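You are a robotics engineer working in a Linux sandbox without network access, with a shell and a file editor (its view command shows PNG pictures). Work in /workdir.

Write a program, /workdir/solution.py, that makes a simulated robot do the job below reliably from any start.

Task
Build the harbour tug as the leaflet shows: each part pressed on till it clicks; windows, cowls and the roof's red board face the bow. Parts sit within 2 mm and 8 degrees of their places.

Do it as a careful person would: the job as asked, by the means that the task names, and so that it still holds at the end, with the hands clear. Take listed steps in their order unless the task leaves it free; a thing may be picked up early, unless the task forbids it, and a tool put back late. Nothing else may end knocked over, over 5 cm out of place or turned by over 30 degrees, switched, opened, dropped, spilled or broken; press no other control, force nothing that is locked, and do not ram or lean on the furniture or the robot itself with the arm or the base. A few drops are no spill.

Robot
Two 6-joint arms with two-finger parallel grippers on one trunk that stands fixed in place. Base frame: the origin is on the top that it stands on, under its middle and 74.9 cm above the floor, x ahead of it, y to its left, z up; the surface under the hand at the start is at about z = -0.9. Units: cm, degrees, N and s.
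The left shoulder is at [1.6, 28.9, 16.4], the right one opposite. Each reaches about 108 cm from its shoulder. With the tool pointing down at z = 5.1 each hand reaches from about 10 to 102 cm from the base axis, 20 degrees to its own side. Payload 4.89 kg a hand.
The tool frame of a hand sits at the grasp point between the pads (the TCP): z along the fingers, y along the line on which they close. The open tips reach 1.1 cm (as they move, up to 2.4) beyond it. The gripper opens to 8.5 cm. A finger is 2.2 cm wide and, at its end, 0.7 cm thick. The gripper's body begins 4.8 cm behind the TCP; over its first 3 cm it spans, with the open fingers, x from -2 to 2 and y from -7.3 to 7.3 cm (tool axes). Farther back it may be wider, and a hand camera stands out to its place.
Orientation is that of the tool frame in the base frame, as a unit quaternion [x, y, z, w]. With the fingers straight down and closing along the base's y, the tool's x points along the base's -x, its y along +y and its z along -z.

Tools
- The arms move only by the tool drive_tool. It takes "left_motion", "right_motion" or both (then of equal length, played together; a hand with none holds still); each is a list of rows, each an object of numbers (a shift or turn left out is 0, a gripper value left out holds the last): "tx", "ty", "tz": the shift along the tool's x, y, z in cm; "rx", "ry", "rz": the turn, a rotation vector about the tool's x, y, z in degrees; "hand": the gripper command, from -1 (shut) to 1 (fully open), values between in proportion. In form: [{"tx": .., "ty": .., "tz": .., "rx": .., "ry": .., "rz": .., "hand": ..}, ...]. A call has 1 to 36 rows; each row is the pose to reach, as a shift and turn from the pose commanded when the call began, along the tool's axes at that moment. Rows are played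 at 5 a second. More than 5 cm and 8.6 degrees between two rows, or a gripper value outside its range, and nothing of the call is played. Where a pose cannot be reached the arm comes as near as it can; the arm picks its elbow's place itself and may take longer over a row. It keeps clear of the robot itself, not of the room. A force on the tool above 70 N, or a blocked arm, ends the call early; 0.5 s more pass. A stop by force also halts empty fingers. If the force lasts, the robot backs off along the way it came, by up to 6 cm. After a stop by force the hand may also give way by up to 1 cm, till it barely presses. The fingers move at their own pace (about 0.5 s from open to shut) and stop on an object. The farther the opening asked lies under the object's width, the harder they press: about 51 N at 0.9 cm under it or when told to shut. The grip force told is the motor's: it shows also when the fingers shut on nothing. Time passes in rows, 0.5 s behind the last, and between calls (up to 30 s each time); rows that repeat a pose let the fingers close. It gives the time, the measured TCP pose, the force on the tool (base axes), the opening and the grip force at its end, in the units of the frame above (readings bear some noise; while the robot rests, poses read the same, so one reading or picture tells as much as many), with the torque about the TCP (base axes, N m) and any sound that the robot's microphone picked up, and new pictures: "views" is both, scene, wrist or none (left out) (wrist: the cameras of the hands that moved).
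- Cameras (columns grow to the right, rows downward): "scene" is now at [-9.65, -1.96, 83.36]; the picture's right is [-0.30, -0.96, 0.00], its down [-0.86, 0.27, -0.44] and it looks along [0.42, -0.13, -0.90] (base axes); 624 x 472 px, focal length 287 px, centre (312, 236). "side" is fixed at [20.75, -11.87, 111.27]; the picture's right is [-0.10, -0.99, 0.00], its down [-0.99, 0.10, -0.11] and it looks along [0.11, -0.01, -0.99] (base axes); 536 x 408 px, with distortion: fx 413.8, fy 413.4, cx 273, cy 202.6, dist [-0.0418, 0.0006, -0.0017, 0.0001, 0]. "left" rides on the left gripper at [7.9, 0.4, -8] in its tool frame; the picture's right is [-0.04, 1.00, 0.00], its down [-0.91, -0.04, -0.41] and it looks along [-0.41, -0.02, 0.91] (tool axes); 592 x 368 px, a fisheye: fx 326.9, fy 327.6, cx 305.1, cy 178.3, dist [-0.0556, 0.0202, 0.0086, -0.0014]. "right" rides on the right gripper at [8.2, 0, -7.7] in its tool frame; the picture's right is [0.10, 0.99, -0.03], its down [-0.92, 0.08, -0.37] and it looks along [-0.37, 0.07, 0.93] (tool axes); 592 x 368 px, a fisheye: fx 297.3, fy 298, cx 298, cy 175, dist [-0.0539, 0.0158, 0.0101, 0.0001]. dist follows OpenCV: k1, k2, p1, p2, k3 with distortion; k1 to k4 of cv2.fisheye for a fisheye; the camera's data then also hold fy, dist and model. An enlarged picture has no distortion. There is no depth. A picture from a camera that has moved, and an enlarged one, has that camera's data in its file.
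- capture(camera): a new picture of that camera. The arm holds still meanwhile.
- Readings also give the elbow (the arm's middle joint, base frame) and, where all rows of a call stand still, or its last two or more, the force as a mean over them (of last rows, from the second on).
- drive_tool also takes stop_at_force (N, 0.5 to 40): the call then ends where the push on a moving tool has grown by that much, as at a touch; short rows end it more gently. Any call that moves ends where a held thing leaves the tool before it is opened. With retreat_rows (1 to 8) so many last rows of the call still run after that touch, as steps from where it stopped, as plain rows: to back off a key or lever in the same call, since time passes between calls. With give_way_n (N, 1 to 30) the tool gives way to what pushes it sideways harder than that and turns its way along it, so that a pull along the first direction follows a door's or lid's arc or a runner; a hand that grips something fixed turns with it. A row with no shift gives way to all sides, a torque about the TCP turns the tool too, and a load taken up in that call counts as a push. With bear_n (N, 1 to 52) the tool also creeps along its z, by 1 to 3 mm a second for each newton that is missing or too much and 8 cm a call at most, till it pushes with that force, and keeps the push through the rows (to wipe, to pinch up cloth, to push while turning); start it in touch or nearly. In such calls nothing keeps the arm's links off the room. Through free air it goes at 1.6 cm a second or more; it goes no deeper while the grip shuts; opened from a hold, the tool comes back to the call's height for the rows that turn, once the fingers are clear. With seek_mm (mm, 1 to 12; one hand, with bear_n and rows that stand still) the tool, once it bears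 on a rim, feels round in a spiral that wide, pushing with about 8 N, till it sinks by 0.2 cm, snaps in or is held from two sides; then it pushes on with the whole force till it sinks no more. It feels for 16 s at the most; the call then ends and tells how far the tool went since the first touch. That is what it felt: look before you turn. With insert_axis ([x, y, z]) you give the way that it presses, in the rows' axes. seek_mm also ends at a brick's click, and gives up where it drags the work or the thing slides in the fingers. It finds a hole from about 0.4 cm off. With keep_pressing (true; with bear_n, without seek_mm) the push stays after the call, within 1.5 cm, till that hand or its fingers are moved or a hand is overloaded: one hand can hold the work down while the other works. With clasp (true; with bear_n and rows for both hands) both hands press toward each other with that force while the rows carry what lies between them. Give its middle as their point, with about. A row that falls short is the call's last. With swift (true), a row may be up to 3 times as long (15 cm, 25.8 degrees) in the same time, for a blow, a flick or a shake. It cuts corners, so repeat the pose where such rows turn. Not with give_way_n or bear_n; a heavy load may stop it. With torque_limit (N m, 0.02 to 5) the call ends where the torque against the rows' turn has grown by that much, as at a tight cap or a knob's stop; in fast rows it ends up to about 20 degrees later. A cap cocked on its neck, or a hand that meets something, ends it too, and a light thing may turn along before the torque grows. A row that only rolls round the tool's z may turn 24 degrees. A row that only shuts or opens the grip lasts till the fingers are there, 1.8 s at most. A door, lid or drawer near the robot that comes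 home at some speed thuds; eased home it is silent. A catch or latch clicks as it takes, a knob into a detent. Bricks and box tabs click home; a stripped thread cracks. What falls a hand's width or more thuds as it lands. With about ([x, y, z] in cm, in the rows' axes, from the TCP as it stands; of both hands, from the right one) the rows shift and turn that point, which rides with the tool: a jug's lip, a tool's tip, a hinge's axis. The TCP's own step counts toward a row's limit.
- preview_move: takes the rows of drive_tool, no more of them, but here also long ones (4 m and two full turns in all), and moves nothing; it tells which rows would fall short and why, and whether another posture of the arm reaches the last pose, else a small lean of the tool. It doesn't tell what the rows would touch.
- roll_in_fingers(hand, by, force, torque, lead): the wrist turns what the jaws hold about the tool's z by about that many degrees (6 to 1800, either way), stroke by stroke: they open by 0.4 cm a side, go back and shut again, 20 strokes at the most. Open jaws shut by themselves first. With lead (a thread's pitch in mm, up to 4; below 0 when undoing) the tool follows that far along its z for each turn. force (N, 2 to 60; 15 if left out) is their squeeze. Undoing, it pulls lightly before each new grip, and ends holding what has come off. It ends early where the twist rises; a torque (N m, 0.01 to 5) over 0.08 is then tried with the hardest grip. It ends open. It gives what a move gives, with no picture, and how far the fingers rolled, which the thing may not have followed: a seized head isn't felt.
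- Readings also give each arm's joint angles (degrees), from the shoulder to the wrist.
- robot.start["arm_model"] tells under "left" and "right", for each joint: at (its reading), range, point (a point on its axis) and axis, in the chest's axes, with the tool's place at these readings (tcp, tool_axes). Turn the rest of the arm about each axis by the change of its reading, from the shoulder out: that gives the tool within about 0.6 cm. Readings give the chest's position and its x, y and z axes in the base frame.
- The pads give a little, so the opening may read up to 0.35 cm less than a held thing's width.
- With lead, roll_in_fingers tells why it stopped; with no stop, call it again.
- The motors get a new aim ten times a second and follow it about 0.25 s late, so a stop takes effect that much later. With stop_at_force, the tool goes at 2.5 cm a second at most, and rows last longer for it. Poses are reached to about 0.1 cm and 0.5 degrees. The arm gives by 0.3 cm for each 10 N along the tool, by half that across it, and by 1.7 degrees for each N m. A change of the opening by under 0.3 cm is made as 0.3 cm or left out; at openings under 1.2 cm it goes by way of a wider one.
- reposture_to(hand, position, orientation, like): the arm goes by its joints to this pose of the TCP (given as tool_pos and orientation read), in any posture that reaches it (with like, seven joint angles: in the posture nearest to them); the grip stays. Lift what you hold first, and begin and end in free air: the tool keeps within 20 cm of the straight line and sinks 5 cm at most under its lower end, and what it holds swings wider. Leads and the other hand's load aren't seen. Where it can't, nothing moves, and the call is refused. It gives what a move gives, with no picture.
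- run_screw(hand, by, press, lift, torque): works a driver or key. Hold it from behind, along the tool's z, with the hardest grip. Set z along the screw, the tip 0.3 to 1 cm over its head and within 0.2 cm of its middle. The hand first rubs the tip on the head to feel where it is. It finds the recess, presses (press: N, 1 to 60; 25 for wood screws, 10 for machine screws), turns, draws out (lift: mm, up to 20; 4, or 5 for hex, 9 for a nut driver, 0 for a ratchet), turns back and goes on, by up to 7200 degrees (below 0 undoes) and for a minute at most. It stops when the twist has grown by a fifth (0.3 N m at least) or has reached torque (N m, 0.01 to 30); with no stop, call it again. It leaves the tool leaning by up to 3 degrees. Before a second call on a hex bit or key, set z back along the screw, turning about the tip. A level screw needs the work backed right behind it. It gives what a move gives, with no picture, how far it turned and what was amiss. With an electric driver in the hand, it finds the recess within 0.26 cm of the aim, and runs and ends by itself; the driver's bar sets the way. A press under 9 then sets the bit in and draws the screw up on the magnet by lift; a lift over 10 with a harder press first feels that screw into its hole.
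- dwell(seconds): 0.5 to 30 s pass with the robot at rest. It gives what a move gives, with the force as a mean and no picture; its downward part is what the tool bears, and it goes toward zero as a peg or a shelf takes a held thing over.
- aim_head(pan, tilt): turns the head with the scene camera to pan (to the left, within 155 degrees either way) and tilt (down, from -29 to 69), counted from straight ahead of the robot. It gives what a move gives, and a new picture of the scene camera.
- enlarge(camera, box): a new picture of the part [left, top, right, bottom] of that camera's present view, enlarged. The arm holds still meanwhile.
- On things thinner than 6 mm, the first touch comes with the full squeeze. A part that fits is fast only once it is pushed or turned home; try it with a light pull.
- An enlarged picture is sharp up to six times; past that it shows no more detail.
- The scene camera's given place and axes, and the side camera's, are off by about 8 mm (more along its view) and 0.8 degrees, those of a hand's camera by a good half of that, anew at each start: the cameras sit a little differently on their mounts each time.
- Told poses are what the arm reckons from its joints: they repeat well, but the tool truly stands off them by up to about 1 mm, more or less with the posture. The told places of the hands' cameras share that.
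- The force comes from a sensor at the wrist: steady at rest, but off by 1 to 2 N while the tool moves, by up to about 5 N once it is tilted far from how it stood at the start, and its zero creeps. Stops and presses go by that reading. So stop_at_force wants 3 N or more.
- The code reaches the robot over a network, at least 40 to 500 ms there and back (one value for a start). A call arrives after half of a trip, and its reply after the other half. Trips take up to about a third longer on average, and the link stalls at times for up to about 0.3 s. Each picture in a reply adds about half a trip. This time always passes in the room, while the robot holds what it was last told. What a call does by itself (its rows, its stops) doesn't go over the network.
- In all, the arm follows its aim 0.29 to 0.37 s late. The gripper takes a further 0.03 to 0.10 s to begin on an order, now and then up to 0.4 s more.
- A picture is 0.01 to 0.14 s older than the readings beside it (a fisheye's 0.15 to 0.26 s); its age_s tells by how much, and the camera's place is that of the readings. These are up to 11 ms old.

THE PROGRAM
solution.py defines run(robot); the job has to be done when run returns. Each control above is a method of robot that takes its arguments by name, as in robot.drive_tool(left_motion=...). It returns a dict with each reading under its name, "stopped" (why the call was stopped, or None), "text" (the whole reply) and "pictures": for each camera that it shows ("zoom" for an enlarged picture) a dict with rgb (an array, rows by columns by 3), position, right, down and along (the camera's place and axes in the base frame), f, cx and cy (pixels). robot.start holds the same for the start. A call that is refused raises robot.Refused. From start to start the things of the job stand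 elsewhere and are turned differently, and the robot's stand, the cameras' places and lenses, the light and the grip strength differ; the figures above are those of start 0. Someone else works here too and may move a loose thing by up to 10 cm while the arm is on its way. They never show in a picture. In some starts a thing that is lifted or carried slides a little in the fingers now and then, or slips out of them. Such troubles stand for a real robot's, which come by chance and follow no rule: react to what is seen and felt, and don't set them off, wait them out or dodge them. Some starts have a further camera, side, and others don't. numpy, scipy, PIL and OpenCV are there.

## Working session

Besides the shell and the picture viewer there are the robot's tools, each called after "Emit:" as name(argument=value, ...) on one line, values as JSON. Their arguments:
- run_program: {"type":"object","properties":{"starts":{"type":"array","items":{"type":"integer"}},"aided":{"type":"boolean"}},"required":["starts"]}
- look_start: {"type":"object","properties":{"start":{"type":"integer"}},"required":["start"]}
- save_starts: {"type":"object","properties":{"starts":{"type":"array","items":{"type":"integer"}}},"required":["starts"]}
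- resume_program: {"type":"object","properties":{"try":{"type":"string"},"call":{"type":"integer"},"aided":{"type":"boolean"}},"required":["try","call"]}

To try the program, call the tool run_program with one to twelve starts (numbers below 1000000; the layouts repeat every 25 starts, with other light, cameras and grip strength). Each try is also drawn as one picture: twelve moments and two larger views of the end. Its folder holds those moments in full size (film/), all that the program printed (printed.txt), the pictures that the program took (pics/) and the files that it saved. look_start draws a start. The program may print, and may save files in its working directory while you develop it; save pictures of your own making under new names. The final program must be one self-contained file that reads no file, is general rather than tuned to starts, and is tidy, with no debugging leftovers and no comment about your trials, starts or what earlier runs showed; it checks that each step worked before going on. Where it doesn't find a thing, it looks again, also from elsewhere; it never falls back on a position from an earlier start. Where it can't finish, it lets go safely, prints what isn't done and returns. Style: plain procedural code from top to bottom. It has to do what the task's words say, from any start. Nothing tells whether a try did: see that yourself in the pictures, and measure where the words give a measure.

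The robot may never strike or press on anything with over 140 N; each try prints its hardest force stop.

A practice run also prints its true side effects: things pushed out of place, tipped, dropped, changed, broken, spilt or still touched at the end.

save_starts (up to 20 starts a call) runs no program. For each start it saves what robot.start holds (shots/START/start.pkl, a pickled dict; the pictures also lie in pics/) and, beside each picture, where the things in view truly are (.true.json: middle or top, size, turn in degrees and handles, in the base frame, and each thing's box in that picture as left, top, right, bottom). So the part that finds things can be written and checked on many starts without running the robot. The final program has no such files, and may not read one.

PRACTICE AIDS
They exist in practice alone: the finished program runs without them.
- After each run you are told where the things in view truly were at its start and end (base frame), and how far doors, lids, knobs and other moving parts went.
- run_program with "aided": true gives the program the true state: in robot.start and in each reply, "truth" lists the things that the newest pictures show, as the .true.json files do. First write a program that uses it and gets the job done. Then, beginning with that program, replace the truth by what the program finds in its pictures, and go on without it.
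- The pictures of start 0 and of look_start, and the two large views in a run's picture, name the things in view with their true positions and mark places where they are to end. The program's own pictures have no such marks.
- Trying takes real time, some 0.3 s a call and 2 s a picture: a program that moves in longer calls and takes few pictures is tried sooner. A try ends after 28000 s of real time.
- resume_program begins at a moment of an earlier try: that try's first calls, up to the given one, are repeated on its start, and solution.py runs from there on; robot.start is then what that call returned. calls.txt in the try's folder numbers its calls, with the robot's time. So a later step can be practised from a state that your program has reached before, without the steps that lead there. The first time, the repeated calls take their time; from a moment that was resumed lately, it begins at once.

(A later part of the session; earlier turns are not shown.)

```bash
cd /workdir && cat src/a_geom.py src/b_shapes.py src/c_kit.py src/d_model.py src/e_edges.py
```

```text
"""Builds the harbour tug from its loose parts, step by step as the leaflet shows.

Lengths are in cm, angles in degrees, forces in N. A pose is a 4 x 4 matrix.
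"""
from functools import lru_cache
from itertools import product
from types import SimpleNamespace as Record

import cv2
import numpy as np
from numpy.linalg import inv, norm
from scipy.optimize import least_squares, linear_sum_assignment
from scipy.spatial import ConvexHull
from scipy.spatial.distance import cdist
from scipy.spatial.transform import Rotation

X, Y, Z = np.eye(3)
RANDOM = np.random.default_rng(0)

# All that is known about the robot and the things around it.
world = Record()


# ---------------------------------------------------------------- poses

def unit(v):
    v = np.asarray(v, float)
    return v / (norm(v, axis=-1, keepdims=True) + 1e-12)


def pose(axes, origin):
    """A pose, or a stack of them, from rotation matrices and origins."""
    axes, origin = np.asarray(axes, float), np.asarray(origin, float)
    out = np.zeros(np.broadcast_shapes(axes.shape[:-2], origin.shape[:-1]) + (4, 4))
    out[..., :3, :3], out[..., :3, 3], out[..., 3, 3] = axes, origin, 1
    return out


def shift(v):
    return pose(np.eye(3), v)


def turn(axis, degrees):
    vector = np.radians(degrees)[..., None] * np.asarray(axis, float)
    axes = Rotation.from_rotvec(vector.reshape(-1, 3)).as_matrix()
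    return pose(axes.reshape(vector.shape[:-1] + (3, 3)), np.zeros(3))


def nudge(step, about):
    """The motion that turns by step[3:] (radians) about a point and shifts by step[:3]."""
    axes = Rotation.from_rotvec(step[..., 3:]).as_matrix()
    return pose(axes, about + step[..., :3] - axes @ about)


def carry(T, points):
    """Points (n x 3) as moved by a pose, or by each of a stack of poses."""
    return points @ T[..., :3, :3].swapaxes(-1, -2) + T[..., None, :3, 3]


def spot(T, point):
    return T[..., :3, :3] @ np.asarray(point, float) + T[..., :3, 3]


def rotation_vector(T):
    return Rotation.from_matrix(T[..., :3, :3]).as_rotvec(degrees=True)


def angle(a, b):
    return np.degrees(np.arccos(np.clip((unit(a) * unit(b)).sum(-1), -1, 1)))


def apart(a, b):
    """The distance between points as seen from above."""
    return norm((a - b)[..., :2], axis=-1)


def swing(a, b):
    """The shortest turn that takes direction a to direction b."""
    axis = np.cross(a, b)
    if norm(axis) < 1e-6:
        axis = np.cross(a, X if abs(a[0]) < .9 else Y)
    return turn(unit(axis), angle(a, b))


def levelled(T, like):
    """A pose with the height and the lean of another."""
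    return pose((swing(T[:3, 2], like[:3, 2]) @ T)[:3, :3], (*T[:2, 3], like[2, 3]))


# ---------------------------------------------------------------- the kit
# A shape is a list of convex solids, each a colour and its corners. A part's frame lies in
# the middle of its socket's mouth, with x to the bow and z up.

CORNERS = np.array(list(product((-1., 1.), repeat=3)))
DIRECTIONS = unit([np.tan(np.radians(a)) for a in product(range(-45, 46, 15), repeat=3) if 45 in np.abs(a)])


def block(colour, hx, hy, low, high, x=0, y=0):
    return [(colour, CORNERS * (hx, hy, (high - low) / 2) + (x, y, (high + low) / 2))]


def turned(colour, profile, axis='z', at=(0, 0, 0), sides=20):
    """A solid of revolution from pairs of radius and height."""
    a = np.arange(sides) * 2 * np.pi / sides
    points = np.vstack([np.c_[r * np.cos(a), r * np.sin(a), 0 * a + h] for r, h in profile])
    return [(colour, points[:, {'x': [2, 1, 0], 'y': [1, 2, 0], 'z': [0, 1, 2]}[axis]] + at)]


def mirrored(colour, points):
    """A solid from the corners of one quarter of it."""
    return [(colour, np.vstack([np.multiply(points, (a, b, 1)) for a in (1, -1) for b in (1, -1)]))]


def pair(solids, mirror=(1, -1, 1)):
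    return solids + [(colour, points * mirror) for colour, points in solids]


def cheeks(colour, outline, inner, outer):
    return pair([(colour, np.array([(s * x, y, z) for x, z in outline for s in (1, -1) for y in (inner, outer)]))])


def round_peg(r, x, y, z):
    return turned('peg', [(r, 0), (r, PEG - CHAMFER), (r - CHAMFER, PEG)], at=(x, y, z))


def square_peg(hx, hy, x, y, z):
    (_, points), = mirrored('peg', [(hx, hy, 0), (hx, hy, PEG - CHAMFER), (hx - CHAMFER, hy - CHAMFER, PEG)])
    return [('peg', points + (x, y, z))]


def round_socket(r):
    return turned('hole', [(r, -.012), (r, .05)])


def square_socket(hx, hy):
    return block('hole', hx, hy, -.012, .05)


def side_light(colour):
    return turned(colour, [(.66, 0), (.66, 1.83)]) + turned('brass', [(.69, 1.83), (.69, 1.98), (.19, 2.33)])


PEG, CHAMFER = .59, .125
DECK_HEIGHT, BOARD_HEIGHT = 4.1, .9
HULL_PEGS = (pair(round_peg(.34, -16.33, 1.86, 0)) + round_peg(.34, 15.81, 0, 0)
             + square_peg(.98, 1.96, -12.41, 0, 0) + square_peg(.88, 1.76, -8, 0, 0)
             + pair(square_peg(.88, .35, -2.33, 4.41, 0)) + square_peg(6.37, 2.06, 2.08, 0, 0)
             + square_peg(.54, 1.28, 12.27, 0, 0))
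PLINTH = block('brown', 20.3, 7.62, -DECK_HEIGHT, -2.93, .09) + block('water', 19.76, 7.05, -2.93, -2.58, .09)
RAIL = np.array([(-18.28, 0), (-18, 1.67), (-17, 3.32), (-16, 4.18), (-15, 4.69), (-13.5, 5.11), (-12, 5.34),
                 (-8, 5.57), (0, 5.67), (4, 5.57), (7, 5.34), (10, 4.83), (12, 4.28), (14, 3.5), (16, 2.44),
                 (17.5, 1.31), (18.25, .55), (18.38, 0)])
RAIL_HEIGHT, RAIL_WIDTH = .61, .34

# Per kind of part: its solids, the marks that are painted on them, and in how many ways it fits its
# peg (0 for a round part).
KIT = {
    'bollard': (turned('black', [(.66, 0), (.66, 1.77)]) + turned('black', [(.78, 1.77), (.78, 2.1), (.48, 2.25)]),
                round_socket(.38), 0),
    'life raft': (block('slate', 1.26, .73, 0, .86) + turned('white', [(.71, -1.36), (.71, 1.36)], 'x', (0, 0, 1.55)),
                  pair(turned('red', [(.73, .61), (.73, .77)], 'x', (0, 0, 1.55)), (-1, 1, 1))
                  + square_socket(.93, .42), 2),
    'windlass': (block('red', .98, 1.7, 0, .92) + cheeks('red', [(.92, .92), (.66, 2.2), (.35, 2.42)], 1.32, 1.7)
                 + turned('black', [(.54, -1.32), (.54, 1.32)], 'y', (0, 0, 1.71)),
                 square_socket(.59, 1.32), 2),
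    'hatch': (block('slate', 1.55, 2.53, 0, 1.27) + square_peg(.39, 1.27, 0, 0, 1.27),
              pair(block('black', .11, 2.37, 1, 1.31, 1.27), (-1, 1, 1)) + square_socket(1.04, 2.02), 2),
    'winch': (block('green', 1.36, 2.24, 0, .95) + cheeks('green', [(1.28, .95), (1, 2.73), (.63, 3.02)], 1.86, 2.24)
              + turned('rope', [(.8, -1.86), (.8, 1.86)], 'y', (0, 0, 1.98)),
              square_socket(.94, 1.82), 2),
    'lifeboat': (block('brown', .65, 1.66, 0, .84)
                 + mirrored('orange', [(0, 2.95, 2.07), (.74, 2.05, 2.07), (1.07, .77, 2.07), (0, .7, 2.24),
                                       (0, 2, 2.2), (0, 2.81, 1.35), (.65, 1.96, 1.23), (.95, .65, 1.2), (0, 1.7, .8)]),
                 square_socket(.44, 1.33), 2),
    'deckhouse': (block('white', 7.34, 2.73, 0, 2.74) + pair(block('white', 1.26, 1.1, 2.36, 2.74, 4.31, 3.79))
                  + square_peg(1.57, 1.57, 4.51, 0, 2.74) + round_peg(.88, -1.18, 0, 2.74)
                  + pair(square_peg(.35, .35, -5.69, 1.76, 2.74)) + pair(round_peg(.34, 4.31, 4.02, 2.74)),
                  pair(block('brown', .5, .02, .02, 2.17, .34, 2.73)) + square_socket(6.43, 2.12), 1),
    'cowl': (block('white', .62, .62, 0, 1.35) + turned('white', [(.47, 1.35), (.47, 2.7)])
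             + turned('white', [(.25, -.6), (.56, -.31), (.63, .2), (.72, .58)], 'x', (0, 0, 3.04)),
             turned('red', [(.63, .55), (.63, .63)], 'x', (0, 0, 3.04)) + square_socket(.41, .41), 1),
    'red light': (side_light('red'), round_socket(.39), 0),
    'green light': (side_light('lime'), round_socket(.39), 0),
    'wheelhouse': (block('teak', 2.14, 2.14, 0, 2.74) + square_peg(1.57, 1.57, 0, 0, 2.74),
                   pair(block('glass', .5, .02, 1.21, 2.27, 1.37, 2.14) + block('glass', .5, .02, 1.21, 2.27, 0, 2.14)
                        + block('glass', .02, .5, 1.21, 2.27, 2.14, 1.24))
                   + block('glass', .02, .5, 1.21, 2.27, 2.14) + square_socket(1.63, 1.63), 1),
    'smokestack': (turned('yellow', [(1.46, 0), (1.46, 3.91)]) + round_peg(.78, 0, 0, 3.91),
                   turned('red', [(1.48, 2.55), (1.48, 3.32)]) + round_socket(.95), 0),
    'roof': (block('white', 2.54, 2.54, 0, 1.08) + square_peg(.34, .34, -1.47, 0, 1.08) + round_peg(.34, 1.47, 0, 1.08),
             block('red', .24, 2.25, .03, 1.1, 2.32) + square_socket(1.63, 1.63), 1),
    'crown': (turned('black', [(1.57, 0), (1.57, 1.26)]), turned('black', [(1.09, 1), (1.09, 1.28)]) + round_socket(.85), 0),
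    'beacon': (turned('slate', [(.7, 0), (.7, 1.27)]) + turned('amber', [(.61, 1.27), (.6, 1.87), (.38, 2.25)]),
               round_socket(.41), 0),
    'mast': (block('yellow', .62, .62, 0, 1.53) + turned('yellow', [(.35, 1.53), (.18, 7.61)], sides=12)
             + turned('yellow', [(.3, 2), (.3, 3.6)], sides=12)
             + turned('brass', [(.24, 7.61), (.24, 8.05), (.17, 8.13)], sides=12)
             + turned('yellow', [(.12, -1.76), (.12, 1.76)], 'y', (0, 0, 5.66), 12),
             square_socket(.41, .41), 2),
}

# The leaflet's steps: each part, what it stands on, and its place there.
LEAFLET = [
    [('bollard', 'hull', (-16.33, 1.86, 0)), ('bollard', 'hull', (-16.33, -1.86, 0)), ('bollard', 'hull', (15.81, 0, 0))],
    [('life raft', 'hull', (-2.33, 4.41, 0)), ('life raft', 'hull', (-2.33, -4.41, 0))],
    [('windlass', 'hull', (12.27, 0, 0)), ('hatch', 'hull', (-12.41, 0, 0))],
    [('winch', 'hull', (-8, 0, 0)), ('lifeboat', 'hatch', (0, 0, 1.27))],
    [('deckhouse', 'hull', (2.08, 0, 0))],
    [('cowl', 'deckhouse', (-5.69, 1.76, 2.74)), ('cowl', 'deckhouse', (-5.69, -1.76, 2.74))],
    [('red light', 'deckhouse', (4.31, 4.02, 2.74)), ('green light', 'deckhouse', (4.31, -4.02, 2.74))],
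    [('wheelhouse', 'deckhouse', (4.51, 0, 2.74)), ('smokestack', 'deckhouse', (-1.18, 0, 2.74))],
    [('roof', 'wheelhouse', (0, 0, 2.74)), ('crown', 'smokestack', (0, 0, 3.91))],
    [('mast', 'roof', (-1.47, 0, 1.08)), ('beacon', 'roof', (1.47, 0, 1.08))],
]


# ---------------------------------------------------------------- models

def faces_and_edges(points):
    """A convex solid's triangles with their planes, and its edges with the two triangles that meet there."""
    hull = ConvexHull(points)
    edges = [(*np.delete(corners, k), i, j)
             for i, corners in enumerate(hull.simplices) for k, j in enumerate(hull.neighbors[i])
             if i < j and hull.equations[i, :3] @ hull.equations[j, :3] < .9999]
    return hull.simplices, hull.equations, np.array(edges)


def cast(model, start, ends):
    """For each line from start to an end, the share of its length at which it enters each solid."""
    height = model.planes[:, :3] @ start + model.planes[:, 3]
    rate = (ends - start) @ model.planes[:, :3].T + 1e-12
    t = -height / rate
    enter = np.maximum.reduceat(np.where(rate < 0, t, -np.inf), model.first_plane, axis=1)
    leave = np.minimum.reduceat(np.where(rate > 0, t, np.inf), model.first_plane, axis=1)
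    return np.where((enter < leave) & (leave > 0), enter, np.inf)


def build_model(solids, scale=1., spacing=.12):
    """Samples a shape's edges and surface, for matching it to pictures."""
    planes, edge, skin, bounds = [], [], [], []
    patch = sum(ConvexHull(points * scale).area for _, points in solids) / 2000
    for number, (_, points) in enumerate(solids):
        points = points * scale
        triangles, faces, edges = faces_and_edges(points)
        planes.append(np.unique(faces.round(4), axis=0))
        bounds.append((points.min(0), points.max(0)))
        for a, b, i, j in edges:
            along = points[b] - points[a]
            count = int(norm(along) / spacing + RANDOM.random())
            edge += [(*points[a] + along * (k + .5) / count, *unit(along), *faces[i, :3], *faces[j, :3], number)
                     for k in range(count)]
        a, b, c = points[triangles].swapaxes(0, 1)
        area = norm(np.cross(b - a, c - a), axis=1).cumsum() / 2
        marks = np.arange(.5, area[-1] / patch)
        k = np.searchsorted(area, marks * patch)
        u, v = np.sqrt(marks * .7549 % 1)[:, None], (marks * .5698 % 1)[:, None]
        skin.append(np.c_[a[k] * (1 - u) + u * (b[k] * (1 - v) + c[k] * v), faces[k, :3], 0 * k + number])
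    edge, skin = np.array(edge), RANDOM.permutation(np.vstack(skin))
    corners = np.vstack([points for _, points in solids]) * scale
    model = Record(planes=np.vstack(planes), first_plane=np.cumsum([0] + [len(p) for p in planes[:-1]]),
                   solids=[(colour, points * scale) for colour, points in solids], bounds=np.array(bounds),
                   corners=corners[ConvexHull(corners).vertices], middle=(corners.min(0) + corners.max(0)) / 2,
                   edge=edge[:, :3], tangent=edge[:, 3:6], flanks=edge[:, 6:12].reshape(-1, 2, 3),
                   edge_solid=edge[:, 12].astype(int))
    model.radius = norm(corners - model.middle, axis=1).max()
    model.crease = angle(model.flanks[:, 0], model.flanks[:, 1]) > 35
    outside = (skin[:, :3] + .005 * skin[:, 3:6]) @ model.planes[:, :3].T + model.planes[:, 3]
    skin = skin[np.maximum.reduceat(outside, model.first_plane, axis=1).min(1) > 0]
    model.skin, model.normal, model.skin_solid = skin[:, :3], skin[:, 3:6], skin[:, 6].astype(int)
    model.area = len(skin) * patch
    return model


# ---------------------------------------------------------------- fitting models to edges

HALF = 12


def to_pixels(view, points):
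    """Pixel places of points that are given in the camera's frame."""
    return points[..., :2] / np.maximum(points[..., 2:], .1) * view.f + view.centre


def pixels(view, points):
    return to_pixels(view, (points - view.pose[:3, 3]) @ view.pose[:3, :3])


def sample(image, at):
    at = at.astype(np.float32)
    return cv2.remap(image, at[..., 0], at[..., 1], cv2.INTER_LINEAR, borderMode=cv2.BORDER_REPLICATE)


def blurred(view, sigma):
    sigma = 2 ** (round(2 * np.log2(max(sigma, 1))) / 2)
    if sigma not in view.blurs:
        view.blurs[sigma] = cv2.GaussianBlur(np.sqrt(view.rgb.astype(np.float32) + 10), (0, 0), sigma)
    return view.blurs[sigma], sigma


def trace(model, T, view, reach, others=(), most=350):
    """Edge strength in a picture along short lines across the model's visible edges.

    Each line has 2 * HALF + 1 samples and spans the reach to either side. slope tells by how many
    samples each edge moves for a nudge of the model about its middle.
    """
    local = inv(view.pose) @ T
    eye = inv(local)[:3, 3]
    facing = np.einsum('nkj,nj->nk', model.flanks, unit(eye - model.edge)) > 0
    k = np.flatnonzero(np.where(model.crease, facing.any(1), facing[:, 0] != facing[:, 1]))
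    at = to_pixels(view, carry(local, model.edge[k]))
    k = k[((at > 4) & (at < np.array(view.rgb.shape[1::-1]) - 5)).all(1)]
    k = k[np.linspace(0, len(k) - 1, min(len(k), 2 * most)).astype(int)]
    proud = model.edge[k] + .012 * unit(model.flanks[k].sum(1)) + .05 * unit(eye - model.edge[k])
    seen = cast(model, eye, proud).min(1) > 1
    for other, U in others:
        into = inv(U) @ T
        seen &= cast(other, spot(into, eye), carry(into, proud)).min(1) > 1
    k = k[seen]
    if len(k) == 0:
        return None
    points = carry(local, model.edge[k])
    at = to_pixels(view, points)
    along = unit(to_pixels(view, points + .01 * model.tangent[k] @ local[:3, :3].T) - at)
    across = along[:, ::-1] * (1, -1)
    pitch = max(reach * view.f / points[:, 2].mean() / HALF, .5)
    image, sigma = blurred(view, pitch)
    line = at[:, None] + across[:, None] * pitch * np.arange(-HALF, HALF + 1)[:, None]
    a, b, c, d = (sample(image, line + sigma * (i * across + 1.5 * j * along)[:, None])
                  for i in (1, -1) for j in (1, -1))
    contrast = np.maximum(norm(a + b - c - d, axis=2) - norm(a - b + c - d, axis=2), 0) / 2
    normal = np.c_[across, -(across * points[:, :2]).sum(1) / points[:, 2]] @ view.pose[:3, :3].T
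    normal *= view.f / points[:, 2:] / pitch
    lever = (model.edge[k] - model.middle) @ T[:3, :3].T
    return Record(index=k, at=at, across=across, pitch=pitch, strength=contrast / (contrast + 1.),
                  slope=np.c_[normal, np.cross(lever, normal)])


def nearest_edges(strength, expected, width):
    """Per line, the place of the edge that best matches the expected place, and how well it does."""
    left, mid, right = strength[:, :-2], strength[:, 1:-1], strength[:, 2:]
    place = np.arange(1 - HALF, HALF) + np.clip((right - left) / (4 * mid - 2 * left - 2 * right + 1e-6), -.5, .5)
    merit = mid * ((mid >= left) & (mid > right)) * np.exp(-.5 * ((place - expected[:, None]) / width) ** 2)
    best = np.arange(len(merit)), merit.argmax(1)
    return place[best], merit[best]


def fit_edges(model, T, views, slack, reaches, others=()):
    """Moves a model onto its edges in the views; slack is how far each of the six axes is expected to be off.

    Returns the pose and the share of the visible edges that the pictures bear out.
    """
    stiffness, total, support = np.diag(1 / np.square(slack)), np.zeros(6), 0.
    for reach in reaches:
        traces = [t for t in (trace(model, T, view, reach, others) for view in views) if t]
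        if not traces:
            return T, 0.
        slope, strength = np.vstack([t.slope for t in traces]), np.vstack([t.strength for t in traces])
        table = np.pad(strength, ((0, 0), (1, 1))).ravel()
        rows = np.arange(len(slope)) * (2 * HALF + 3)
        step, spread = np.zeros(6), inv(slope.T @ slope / len(slope) / (.3 * HALF) ** 2 + stiffness)
        for _ in range(6):
            steps = RANDOM.multivariate_normal(step, spread, 500, method='eigh', check_valid='ignore')
            steps[:2] = step, np.zeros(6)
            merit = table[np.clip(steps @ slope.T + HALF + 1.5, 0, 2 * HALF + 2).astype(np.int32) + rows].mean(1)
            merit -= .002 * np.square((steps + total) / slack).sum(1)
            elite = steps[np.argsort(-merit)[:25]]
            step = elite[0]
            spread = (elite - step).T @ (elite - step) / 40
        for width in (2, 1.5, 1.5):
            place, merit = nearest_edges(strength, slope @ step, width)
            weighted = slope.T * merit * 40 / len(slope)
            step = np.linalg.solve(weighted @ slope + stiffness, weighted @ place - stiffness @ total)
        T, total = nudge(step, spot(T, model.middle)) @ T, total + step
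        support = np.minimum(merit / .25, 1).mean()
    return T, support
```

```bash
cd /workdir && cat src/f_arm.py src/g_room.py src/h_move.py
```

```text
# ---------------------------------------------------------------- the arms and what is in their way
# A box is a pose whose three axes are stretched to its half sizes.

SIDE = {'left': 1, 'right': -1}
OTHER = {'left': 'right', 'right': 'left'}
DOWN = pose(np.diag([-1., 1, -1]), np.zeros(3))
BASE_X, BASE_Y, SHOULDER_Z = 6., 42., 16.4
UPPER_ARM, FOREARM, WRIST_ASIDE, WRIST_AHEAD, HAND = 42.5, 39.2, 13.4, 10., 24.2
JOINT_RANGE = np.array([(-120, 120), (-85, 105), (14, 160), (-60, 265), (12, 166), (-171, 171)])
EMPTY, FULL_OPENING, PAD_HALF, PAD_LENGTH = .15, 8.53, 1.1, 3.75


def chain(link, start, end, count, radius):
    return [(link, *point, radius) for point in np.linspace(start, end, count)]


# Balls that cover the left arm: link, middle in the link's frame, radius.
BALLS = np.array(chain(0, (0, 0, -13), (0, 0, -13), 1, 8.2) + chain(0, (0, 0, -8), (0, 0, 2), 3, 6.4)
                 + chain(0, (0, -6, 0), (0, -15.5, 0), 3, 6.6) + chain(1, (0, -13.8, 6), (0, -13.8, 37), 7, 5.3)
                 + chain(2, (0, -15.5, 0), (0, -.7, 0), 4, 6.6) + chain(2, (0, -.7, 6), (0, -.7, 34), 7, 4.4)
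                 + chain(3, (0, 1.5, 0), (0, -9, 0), 4, 4.5) + chain(3, (-2.5, -13.4, 0), (6, -13.4, 0), 3, 4.5)
                 + chain(4, (0, 0, -26.5), (0, 0, -13), 5, 4.3))
BASE_BALLS, LOWER_BALLS, WRIST_BALLS = slice(0, 4), slice(0, 18), slice(29, None)


def link_frames(hand, q):
    """Frames of turret, upper arm, forearm, wrist and tool for joint angles (... x 6)."""
    m, q = SIDE[hand], np.moveaxis(np.asarray(q, float), -1, 0)
    turret = shift((BASE_X, m * BASE_Y, SHOULDER_Z)) @ turn(Z, -m * q[0])
    upper = turret @ turn(Y, q[1])
    fore = upper @ shift(UPPER_ARM * Z) @ turn(Y, q[2])
    wrist = fore @ shift(FOREARM * Z) @ turn(Y, -q[3])
    tool = (wrist @ shift((WRIST_AHEAD, -m * WRIST_ASIDE, 0)) @ turn(X, m * (q[4] - 90)) @ turn(Z, m * q[5])
            @ DOWN @ shift(HAND * Z))
    return np.stack([turret, upper, fore, wrist, tool], -3)


def tool_at(hand, q):
    return link_frames(hand, q)[..., 4, :, :]


def joints_for(hand, T):
    """Joint angles, elbow up, for tool poses; NaN where a pose is out of reach."""
    m = SIDE[hand]
    x, y, z = np.moveaxis(spot(T, -HAND * Z) - (BASE_X, m * BASE_Y, SHOULDER_Z), -1, 0)
    out = np.sqrt(np.maximum(x * x + y * y - WRIST_ASIDE ** 2, 0))
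    heading = np.degrees(np.arctan2(y, x) + np.arctan2(m * WRIST_ASIDE, out))
    R = turn(Z, -heading) @ T @ DOWN
    pitch, roll = np.arctan2(R[..., 0, 2], R[..., 2, 2]), np.arctan2(R[..., 1, 0], R[..., 1, 1])
    lean = -np.arcsin(np.clip(R[..., 1, 2], -1, 1))
    u, v = out - WRIST_AHEAD * np.cos(pitch), z + WRIST_AHEAD * np.sin(pitch)
    elbow = np.arccos(np.clip((u * u + v * v - UPPER_ARM ** 2 - FOREARM ** 2) / (2 * UPPER_ARM * FOREARM), -1, 1))
    shoulder = np.arctan2(u, v) - np.arctan2(FOREARM * np.sin(elbow), UPPER_ARM + FOREARM * np.cos(elbow))
    q = np.stack([-m * heading, *np.degrees([shoulder, elbow, shoulder + elbow - pitch, np.pi / 2 + m * lean, m * roll])], -1)
    fine = ((q >= JOINT_RANGE[:, 0]) & (q <= JOINT_RANGE[:, 1])).all(-1) & (out > 12)
    return np.where(fine[..., None], q, np.nan)


def ball_middles(hand, frames):
    links = frames[..., BALLS[:, 0].astype(int), :3, :]
    return np.einsum('...bij,bj->...bi', links, np.c_[BALLS[:, 1:4] * (1, SIDE[hand], 1), np.ones(len(BALLS))])


def box(low, high):
    low, high = np.asarray(low, float), np.asarray(high, float)
    return pose(np.eye(3) * np.abs(high - low)[..., None] / 2, (low + high) / 2)


def bar(start, end, side, half_side, half_other):
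    """A box between two points."""
    along = np.subtract(end, start) / 2
    return pose(np.c_[along, side * half_side, unit(np.cross(along, side)) * half_other], start + along)


def grown(boxes, margin):
    out = boxes.copy()
    out[..., :3, :3] *= 1 + margin / norm(boxes[..., :3, :3], axis=-2, keepdims=True)
    return out


def tip_reach(opening):
    """How far the finger tips lie beyond the grasp point."""
    return np.sqrt(5.75 ** 2 - (opening / 2 - .57) ** 2) - 3.3


def finger_boxes(narrow, wide):
    """The room that the fingers take up between two openings."""
    a, b, near, far = narrow / 2, wide / 2, tip_reach(wide), tip_reach(narrow)
    finger = np.array([box((-PAD_HALF, a, near - PAD_LENGTH), (PAD_HALF, b + .78, far)),
                       box((-.8, a + .7, near - PAD_LENGTH), (.8, b + 1.35, far - .6)),
                       bar((0, b + .9, near - 1.25), (0, b + 2.7, near - 4.6), X, 1.1, .55),
                       box((-1.5, a + .05, near - 6), (1.5, b + 2.9, far - 3.6)),
                       bar((0, b + 2.2, near - 5), (0, 6.2, -8), X, 2, 1.1)])
    return np.concatenate([finger, turn(Z, 180) @ finger])


PALM = np.array([box((-2.2, -4, -10), (2.2, 4, -4.6)), box((-2.2, -7.5, -9.7), (2.2, 7.5, -6.5)),
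                 box((-6, -3.2, -12.5), (3.9, 3.2, -7.4)), box((3.5, -2.1, -12.5), (10.4, 2.3, -7))])


def hand_boxes(narrow, wide):
    return np.concatenate([finger_boxes(narrow, wide), PALM])


def point_gaps(points, boxes):
    """Distances from points (... x 3) to each of the boxes."""
    half = norm(boxes[:, :3, :3], axis=1)
    axes = boxes[:, :3, :3] / half[:, None]
    local = points @ axes.transpose(1, 0, 2).reshape(3, -1) - np.einsum('bi,bij->bj', boxes[:, :3, 3], axes).ravel()
    return norm(np.maximum(np.abs(local.reshape(points.shape[:-1] + half.shape)) - half, 0), axis=-1)


def near_boxes(points, radius, boxes):
    low, high = points.min(0) - radius, points.max(0) + radius
    span = np.abs(boxes[:, :3, :3]).sum(2)
    return boxes[((boxes[:, :3, 3] + span > low) & (boxes[:, :3, 3] - span < high)).all(1)]


def box_gaps(T, boxes, fixed, far):
    """For each of the poses T, the gap (up to far) between boxes that ride on it and fixed boxes."""
    gaps = np.full(len(T), float(far))
    for own in boxes:
        live = np.flatnonzero(gaps > -1)
        if not len(live):
            break
        moved, radius = T[live] @ own, norm(own[:3, :3]) + far
        near = near_boxes(moved[:, :3, 3], radius, fixed)
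        i, j = np.nonzero(point_gaps(moved[:, :3, 3], near) < radius)
        a, b = moved[i, :3, :3].swapaxes(1, 2), near[j, :3, :3].swapaxes(1, 2)
        axes = unit(np.concatenate([a, b, np.cross(a[:, :, None], b[:, None]).reshape(-1, 9, 3)], 1))
        spans = np.abs(axes @ np.concatenate([a, b, (moved[i] - near[j])[:, None, :3, 3]], 1).swapaxes(1, 2))
        apart = np.where(norm(axes, axis=2) > .5, spans[..., 6] - spans[..., :6].sum(2), -np.inf)
        np.minimum.at(gaps, live[i], apart.max(1))
    return gaps


def arm_gaps(hand, frames, load, fixed, other_balls, far):
    """Gaps of the arm to fixed boxes, to itself and to the other arm; load is the boxes that ride on the tool."""
    middles, radii = ball_middles(hand, frames), BALLS[:, 4]
    gaps = np.full(len(frames), float(far))
    for b in range(7, len(BALLS)):
        near = near_boxes(middles[:, b], radii[b] + far + 1, fixed)
        gaps = np.minimum(gaps, point_gaps(middles[:, b], near).min(1, initial=99) - radii[b] - 1)
        gaps = np.minimum(gaps, (cdist(middles[:, b], other_balls) - radii).min(1) - radii[b] - 3)
    apart = norm(middles[:, WRIST_BALLS, None] - middles[:, None, LOWER_BALLS], axis=3) - radii[LOWER_BALLS]
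    gaps = np.minimum(gaps, (apart.min(2) - radii[WRIST_BALLS]).min(1) - 2.3)
    balls = np.concatenate([middles[:, :25], np.broadcast_to(other_balls, middles.shape)], 1)
    local = (balls - frames[:, 4, None, :3, 3]) @ frames[:, 4, :3, :3]
    reach = np.r_[radii[:25], radii] + 1.7
    i, j = np.nonzero(norm(local + 4 * Z, axis=2) < reach + 16 + far)
    np.minimum.at(gaps, i, point_gaps(local[i, j], load).min(1) - reach[j])
    return gaps


def hull_solids():
    """The hull without its pegs: plinth, body and rail."""
    line = np.c_[RAIL, np.zeros(len(RAIL))]
    out = np.cross(Z, unit(np.gradient(line, axis=0))) * RAIL_WIDTH / 2
    out[[0, -1]] = -X * RAIL_WIDTH / 2, X * RAIL_WIDTH / 2
    posts = np.stack([line + side * out + height * Z for side in (1, -1) for height in (0, RAIL_HEIGHT)], 1)
    rail = pair([('white', posts[k:k + 2].reshape(-1, 3)) for k in range(len(line) - 1)])
    outline = np.vstack([line, line * (1, -1, 1)])
    body = [('black', np.vstack([outline - .05 * Z, outline * .9 - 2.6 * Z])), ('deck', np.vstack([outline, outline - .1 * Z]))]
    return PLINTH + body + rail


def hull_boxes():
    line = np.c_[RAIL, np.full(len(RAIL), (RAIL_HEIGHT - 2.6) / 2)]
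    sides = [bar(a * mirror, b * mirror, Z, (RAIL_HEIGHT + 2.6) / 2, RAIL_WIDTH / 2 + .03)
             for a, b in zip(line, line[1:]) for mirror in ((1, 1, 1), (1, -1, 1))]
    deck = [box((a[0], -(a[1] + b[1]) / 2, -2.6), (b[0], (a[1] + b[1]) / 2, 0)) for a, b in zip(line, line[1:])]
    rest = [box(points.min(0), points.max(0)) for _, points in PLINTH + HULL_PEGS]
    return pose(np.eye(3) * world.scale, np.zeros(3)) @ np.array(sides + deck + rest)


TRUNK = np.array([box((-6.5, -6.5, -2), (6.5, 6.5, 16)), box((-14, -4, 16), (4, 4, 90))])
PLATES = np.array([box((BASE_X - 10, m * BASE_Y - 10, -1.5), (BASE_X + 10, m * BASE_Y + 10, 0)) for m in (1, -1)])


def bench_boxes(slack):
    """Table, walls, shelf and its brackets, seen from the hull's place on the bench; slack is the doubt about it."""
    brackets = [bar((44, y, 50), (20, y, 68), Y, 2 + slack, 1.5) for y in (46, -50)]
    return np.array([box((-60, -90, -20), (60, 120, -DECK_HEIGHT * world.scale - BOARD_HEIGHT)),
                     box((43.5, -90, -20), (60, 120, 120)), box((-60, -90, -20), (60, slack - 61, 120)),
                     box((13.5, -90, 64.5), (60, 120, 120))] + brackets)


def leaflet_boxes(left, right):
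    """The leaflet and its stand, from the ends of its lower edge."""
    side = unit(left - right)
    back, middle, half = np.cross(side, Z), (left + right) / 2, norm(left - right) / 2 + .5
    return np.array([bar(middle + (1 + behind) * back, middle + 17 * back + 26 * Z, side, half, 1.2) for behind in (0, 5, 10)])


def part_boxes(kind):
    bounds = world.kit[kind].bounds[:len(KIT[kind][0])]
    return box(bounds[:, 0], bounds[:, 1])


def obstacles(without=None):
    """Boxes round all that the arms have to keep clear of."""
    loose = [grown(part.pose @ part_boxes(part.kind), .1) for part in world.loose if part is not without]
    built = [world.hull @ seat.pose @ part_boxes(seat.kind) for seat in world.seats if seat.filled]
    return np.concatenate([TRUNK, PLATES, *world.room.values(), world.hull @ world.hull_boxes, *loose, *built])


def clearance(hand, q, load, fixed, far=2.5):
    """How far arm, hand and load stay from everything, for each set of joint angles."""
    gaps = np.full(len(q), -9.)
    k = np.flatnonzero(np.isfinite(q[:, 0]))
    if len(k):
        frames = link_frames(hand, q[k])
        gaps[k] = box_gaps(frames[:, 4], load, fixed, far)
        frames, k = frames[gaps[k] > -1], k[gaps[k] > -1]
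    if len(k):
        other = ball_middles(OTHER[hand], link_frames(OTHER[hand], world.rest[OTHER[hand]]))
        gaps[k] = np.minimum(gaps[k], arm_gaps(hand, frames, load, fixed, other, far))
    return gaps


# ---------------------------------------------------------------- moving

class Trouble(Exception):
    """A step did not go as planned."""


class NoWay(Trouble):
    """The arm cannot get there, and has not moved."""


class GiveUp(Exception):
    """The job cannot be finished."""


def tool(hand):
    return pose(Rotation.from_quat(world.reading[hand + '_orientation']).as_matrix(), world.reading[hand + '_tool_pos'])


def joints(hand):
    return np.delete(world.reading[hand + '_joint angles'], 2)


def opening(hand):
    return float(np.clip(world.reading[hand + '_width'], 0, FULL_OPENING))


def force(hand):
    return np.array(world.reading[hand + '_force'])


def load_boxes(hand, width=None):
    """The hand, on its way to an opening, with what it holds."""
    boxes = hand_boxes(*sorted((opening(hand), opening(hand) if width is None else width)))
    if world.held and world.held.hand == hand:
        boxes = np.concatenate([boxes, world.held.pose @ part_boxes(world.held.kind)])
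    return boxes


def drive(hand, path, width=None, **options):
    """Plays tool poses, one a row, and tells whether all of them were played."""
    start, path = tool(hand), np.array(path)
    while len(path):
        steps = inv(start) @ path[:36]
        values = np.c_[steps[:, :3, 3], rotation_vector(steps)]
        values = values[np.maximum.accumulate(norm(values[:, 3:], axis=1)) < 150]
        rows = [dict(zip(('tx', 'ty', 'tz', 'rx', 'ry', 'rz'), row)) for row in values.tolist()]
        if width is not None:
            rows[0]['hand'] = float(np.clip(2 * width / FULL_OPENING - 1, -1, 1))
        world.reading = world.robot.drive_tool(**{hand + '_motion': rows}, **options)
        heard = ' '.join(line for line in world.reading['text'].splitlines() if line.startswith('heard'))
        world.clicks += heard.count('snap') + heard.count('click') - heard.count('pop')
        if world.reading['stopped']:
            return False
        start, path = path[len(rows) - 1], path[len(rows):]
    return True


def line(A, B, step):
    """Poses along the straight way from A to B."""
    vector, way = rotation_vector(inv(A) @ B), B[:3, 3] - A[:3, 3]
    share = np.linspace(0, 1, int(max(norm(way) / step, norm(vector) / 6)) + 2)[1:]
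    return shift(share[:, None] * way) @ A @ turn(unit(vector), share * norm(vector))


def slide(hand, goal, step=1., **options):
    """Moves straight to a pose and lets the arm settle there."""
    return drive(hand, [*line(tool(hand), goal, step), goal], **options)


def is_at(hand, goal, tolerance=.5):
    return norm(tool(hand)[:3, 3] - goal[:3, 3]) < tolerance and norm(rotation_vector(inv(goal) @ tool(hand))) < 3


def leg(hand, a, b):
    """Joint angles along the way from a to b, with the tool about a cm from one to the next."""
    T = tool_at(hand, np.linspace(a, b, 9))
    length = norm(np.diff(T[:, :3, 3], axis=0), axis=1).sum() + np.abs(b - a).max() / 5
    return np.linspace(a, b, int(length / 1.3) + 3)


def find_route(hand, goal, load, fixed):
    """Postures between which the arm can go straight in its joints; the farther from both ends, the more room is kept."""
    ends = np.array([joints(hand), goal])
    T, end_gaps = tool_at(hand, ends), clearance(hand, ends, load, fixed)

    def is_free(q, room):
        away = cdist(tool_at(hand, q)[:, :3, 3], T[:, :3, 3])
        return clearance(hand, q, load, fixed) >= np.minimum((np.minimum(.6 * end_gaps, end_gaps) - .1 + .12 * away).min(1), room)

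    lifted = [joints_for(hand, shift(height * Z) @ T) for height in (4, 9, 15)]
    routes = [[]] + [[a[0], b[1]] for a, b in product(lifted, lifted)]
    for room in (2., 1.):
        between = ends[0] + RANDOM.random((300, 6)) * (ends[1] - ends[0])
        between += RANDOM.normal(size=(300, 6)) * (25, 20, 20, 25, 20, 30) * np.linspace(.2, 1.5, 300)[:, None]
        between = np.clip(between, *JOINT_RANGE.T)
        between = between[(norm(joints_for(hand, tool_at(hand, between)) - between, axis=1) < 1) & is_free(between, room)]
        for k, q in enumerate(between[:45]):
            routes += [[q]] if k % 4 == 3 else [[lifted[k % 4][0], q, lifted[k % 4][1]]]
        for route in routes:
            route = [ends[0]] + [q for q in route if np.isfinite(q[0])] + [ends[1]]
            q = np.vstack([leg(hand, a, b) for a, b in zip(route, route[1:])])
            wrist = spot(tool_at(hand, q), -HAND * Z)[:, :2] - (BASE_X, SIDE[hand] * BASE_Y)
            if norm(wrist, axis=1).min() > WRIST_ASIDE + 3 and is_free(q[::5], room).all() and is_free(q, room).all():
                return route
        routes = []
    raise NoWay('the arm has no free way')


def travel(hand, goal, width=None):
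    """Takes the arm through free air to a posture, slowing down at corners and near things."""
    load, fixed, path = load_boxes(hand, width), obstacles(), []
    if width is not None and clearance(hand, joints(hand)[None], load, fixed)[0] < .3:
        travel(hand, goal)
        drive(hand, [tool(hand)], width)
        return
    route = find_route(hand, goal, load, fixed)
    for a, b in zip(route, route[1:]):
        q = leg(hand, a, b)
        T = tool_at(hand, q)
        steps = inv(T[:-1]) @ T[1:]
        rows = np.maximum(norm(steps[:, :3, 3], axis=1) / 4.2, norm(rotation_vector(steps), axis=1) / 7.5)
        from_end = np.minimum(rows.cumsum(), rows[::-1].cumsum()[::-1])
        pace = np.minimum(.3 + .5 * from_end, .3 + .3 * clearance(hand, q[1:], load, fixed)).clip(.3, 1)
        rows = np.r_[0, (rows / pace).cumsum()]
        share = np.interp(np.linspace(0, rows[-1], int(rows[-1]) + 2)[1:], rows, np.linspace(0, 1, len(q)))
        path += list(tool_at(hand, a + share[:, None] * (b - a)))
    if not (drive(hand, path + path[-1:], width) and is_at(hand, path[-1])):
        raise Trouble('the arm was stopped on its way')


def use(hand):
    """Sends the other arm to its resting place."""
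    other = OTHER[hand]
    if np.abs(joints(other) - world.rest[other]).max() > 2:
        travel(other, world.rest[other])


def draw_back():
    """Brings both hands from wherever they are to just ahead of their own shoulders."""
    for hand in SIDE:
        x, y, _ = tool(hand)[:3, 3]
        slide(hand, shift(min(36 - x, 0) * X) @ tool(hand), 3)
    for hand in SIDE:
        slide(hand, shift((35, SIDE[hand] * 30, 30)) @ DOWN, 3)
        world.rest[hand] = joints(hand)


def park(hand, shun=None):
    """Moves an arm to a resting place as far to its side as the room allows, and well clear of the air above a given point."""
    m = SIDE[hand]
    use(hand)
    places = np.array(list(product(range(18, 46, 3), range(20, 56, 2), (26, 32) if shun is None else (32, 44, 56)))) * (1, m, 1)
    q = joints_for(hand, shift(places) @ DOWN)
    free = clearance(hand, q, hand_boxes(0, FULL_OPENING), obstacles()) > 2
    if free.any():
        middles = ball_middles(hand, link_frames(hand, q[free]))[:, 4:]
        merit = (m * middles[..., 1]).min(1) + .2 * m * places[free, 1] + .1 * places[free, 2]
        if shun is not None:
            column = shun + np.outer(range(0, 40, 5), (0, -.3 * m, 1))
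            merit += 10 * (norm(middles[:, None] - column[:, None], axis=3) - BALLS[4:, 4]).min((1, 2))
        travel(hand, q[free][merit.argmax()])
        world.rest[hand] = q[free][merit.argmax()]
```

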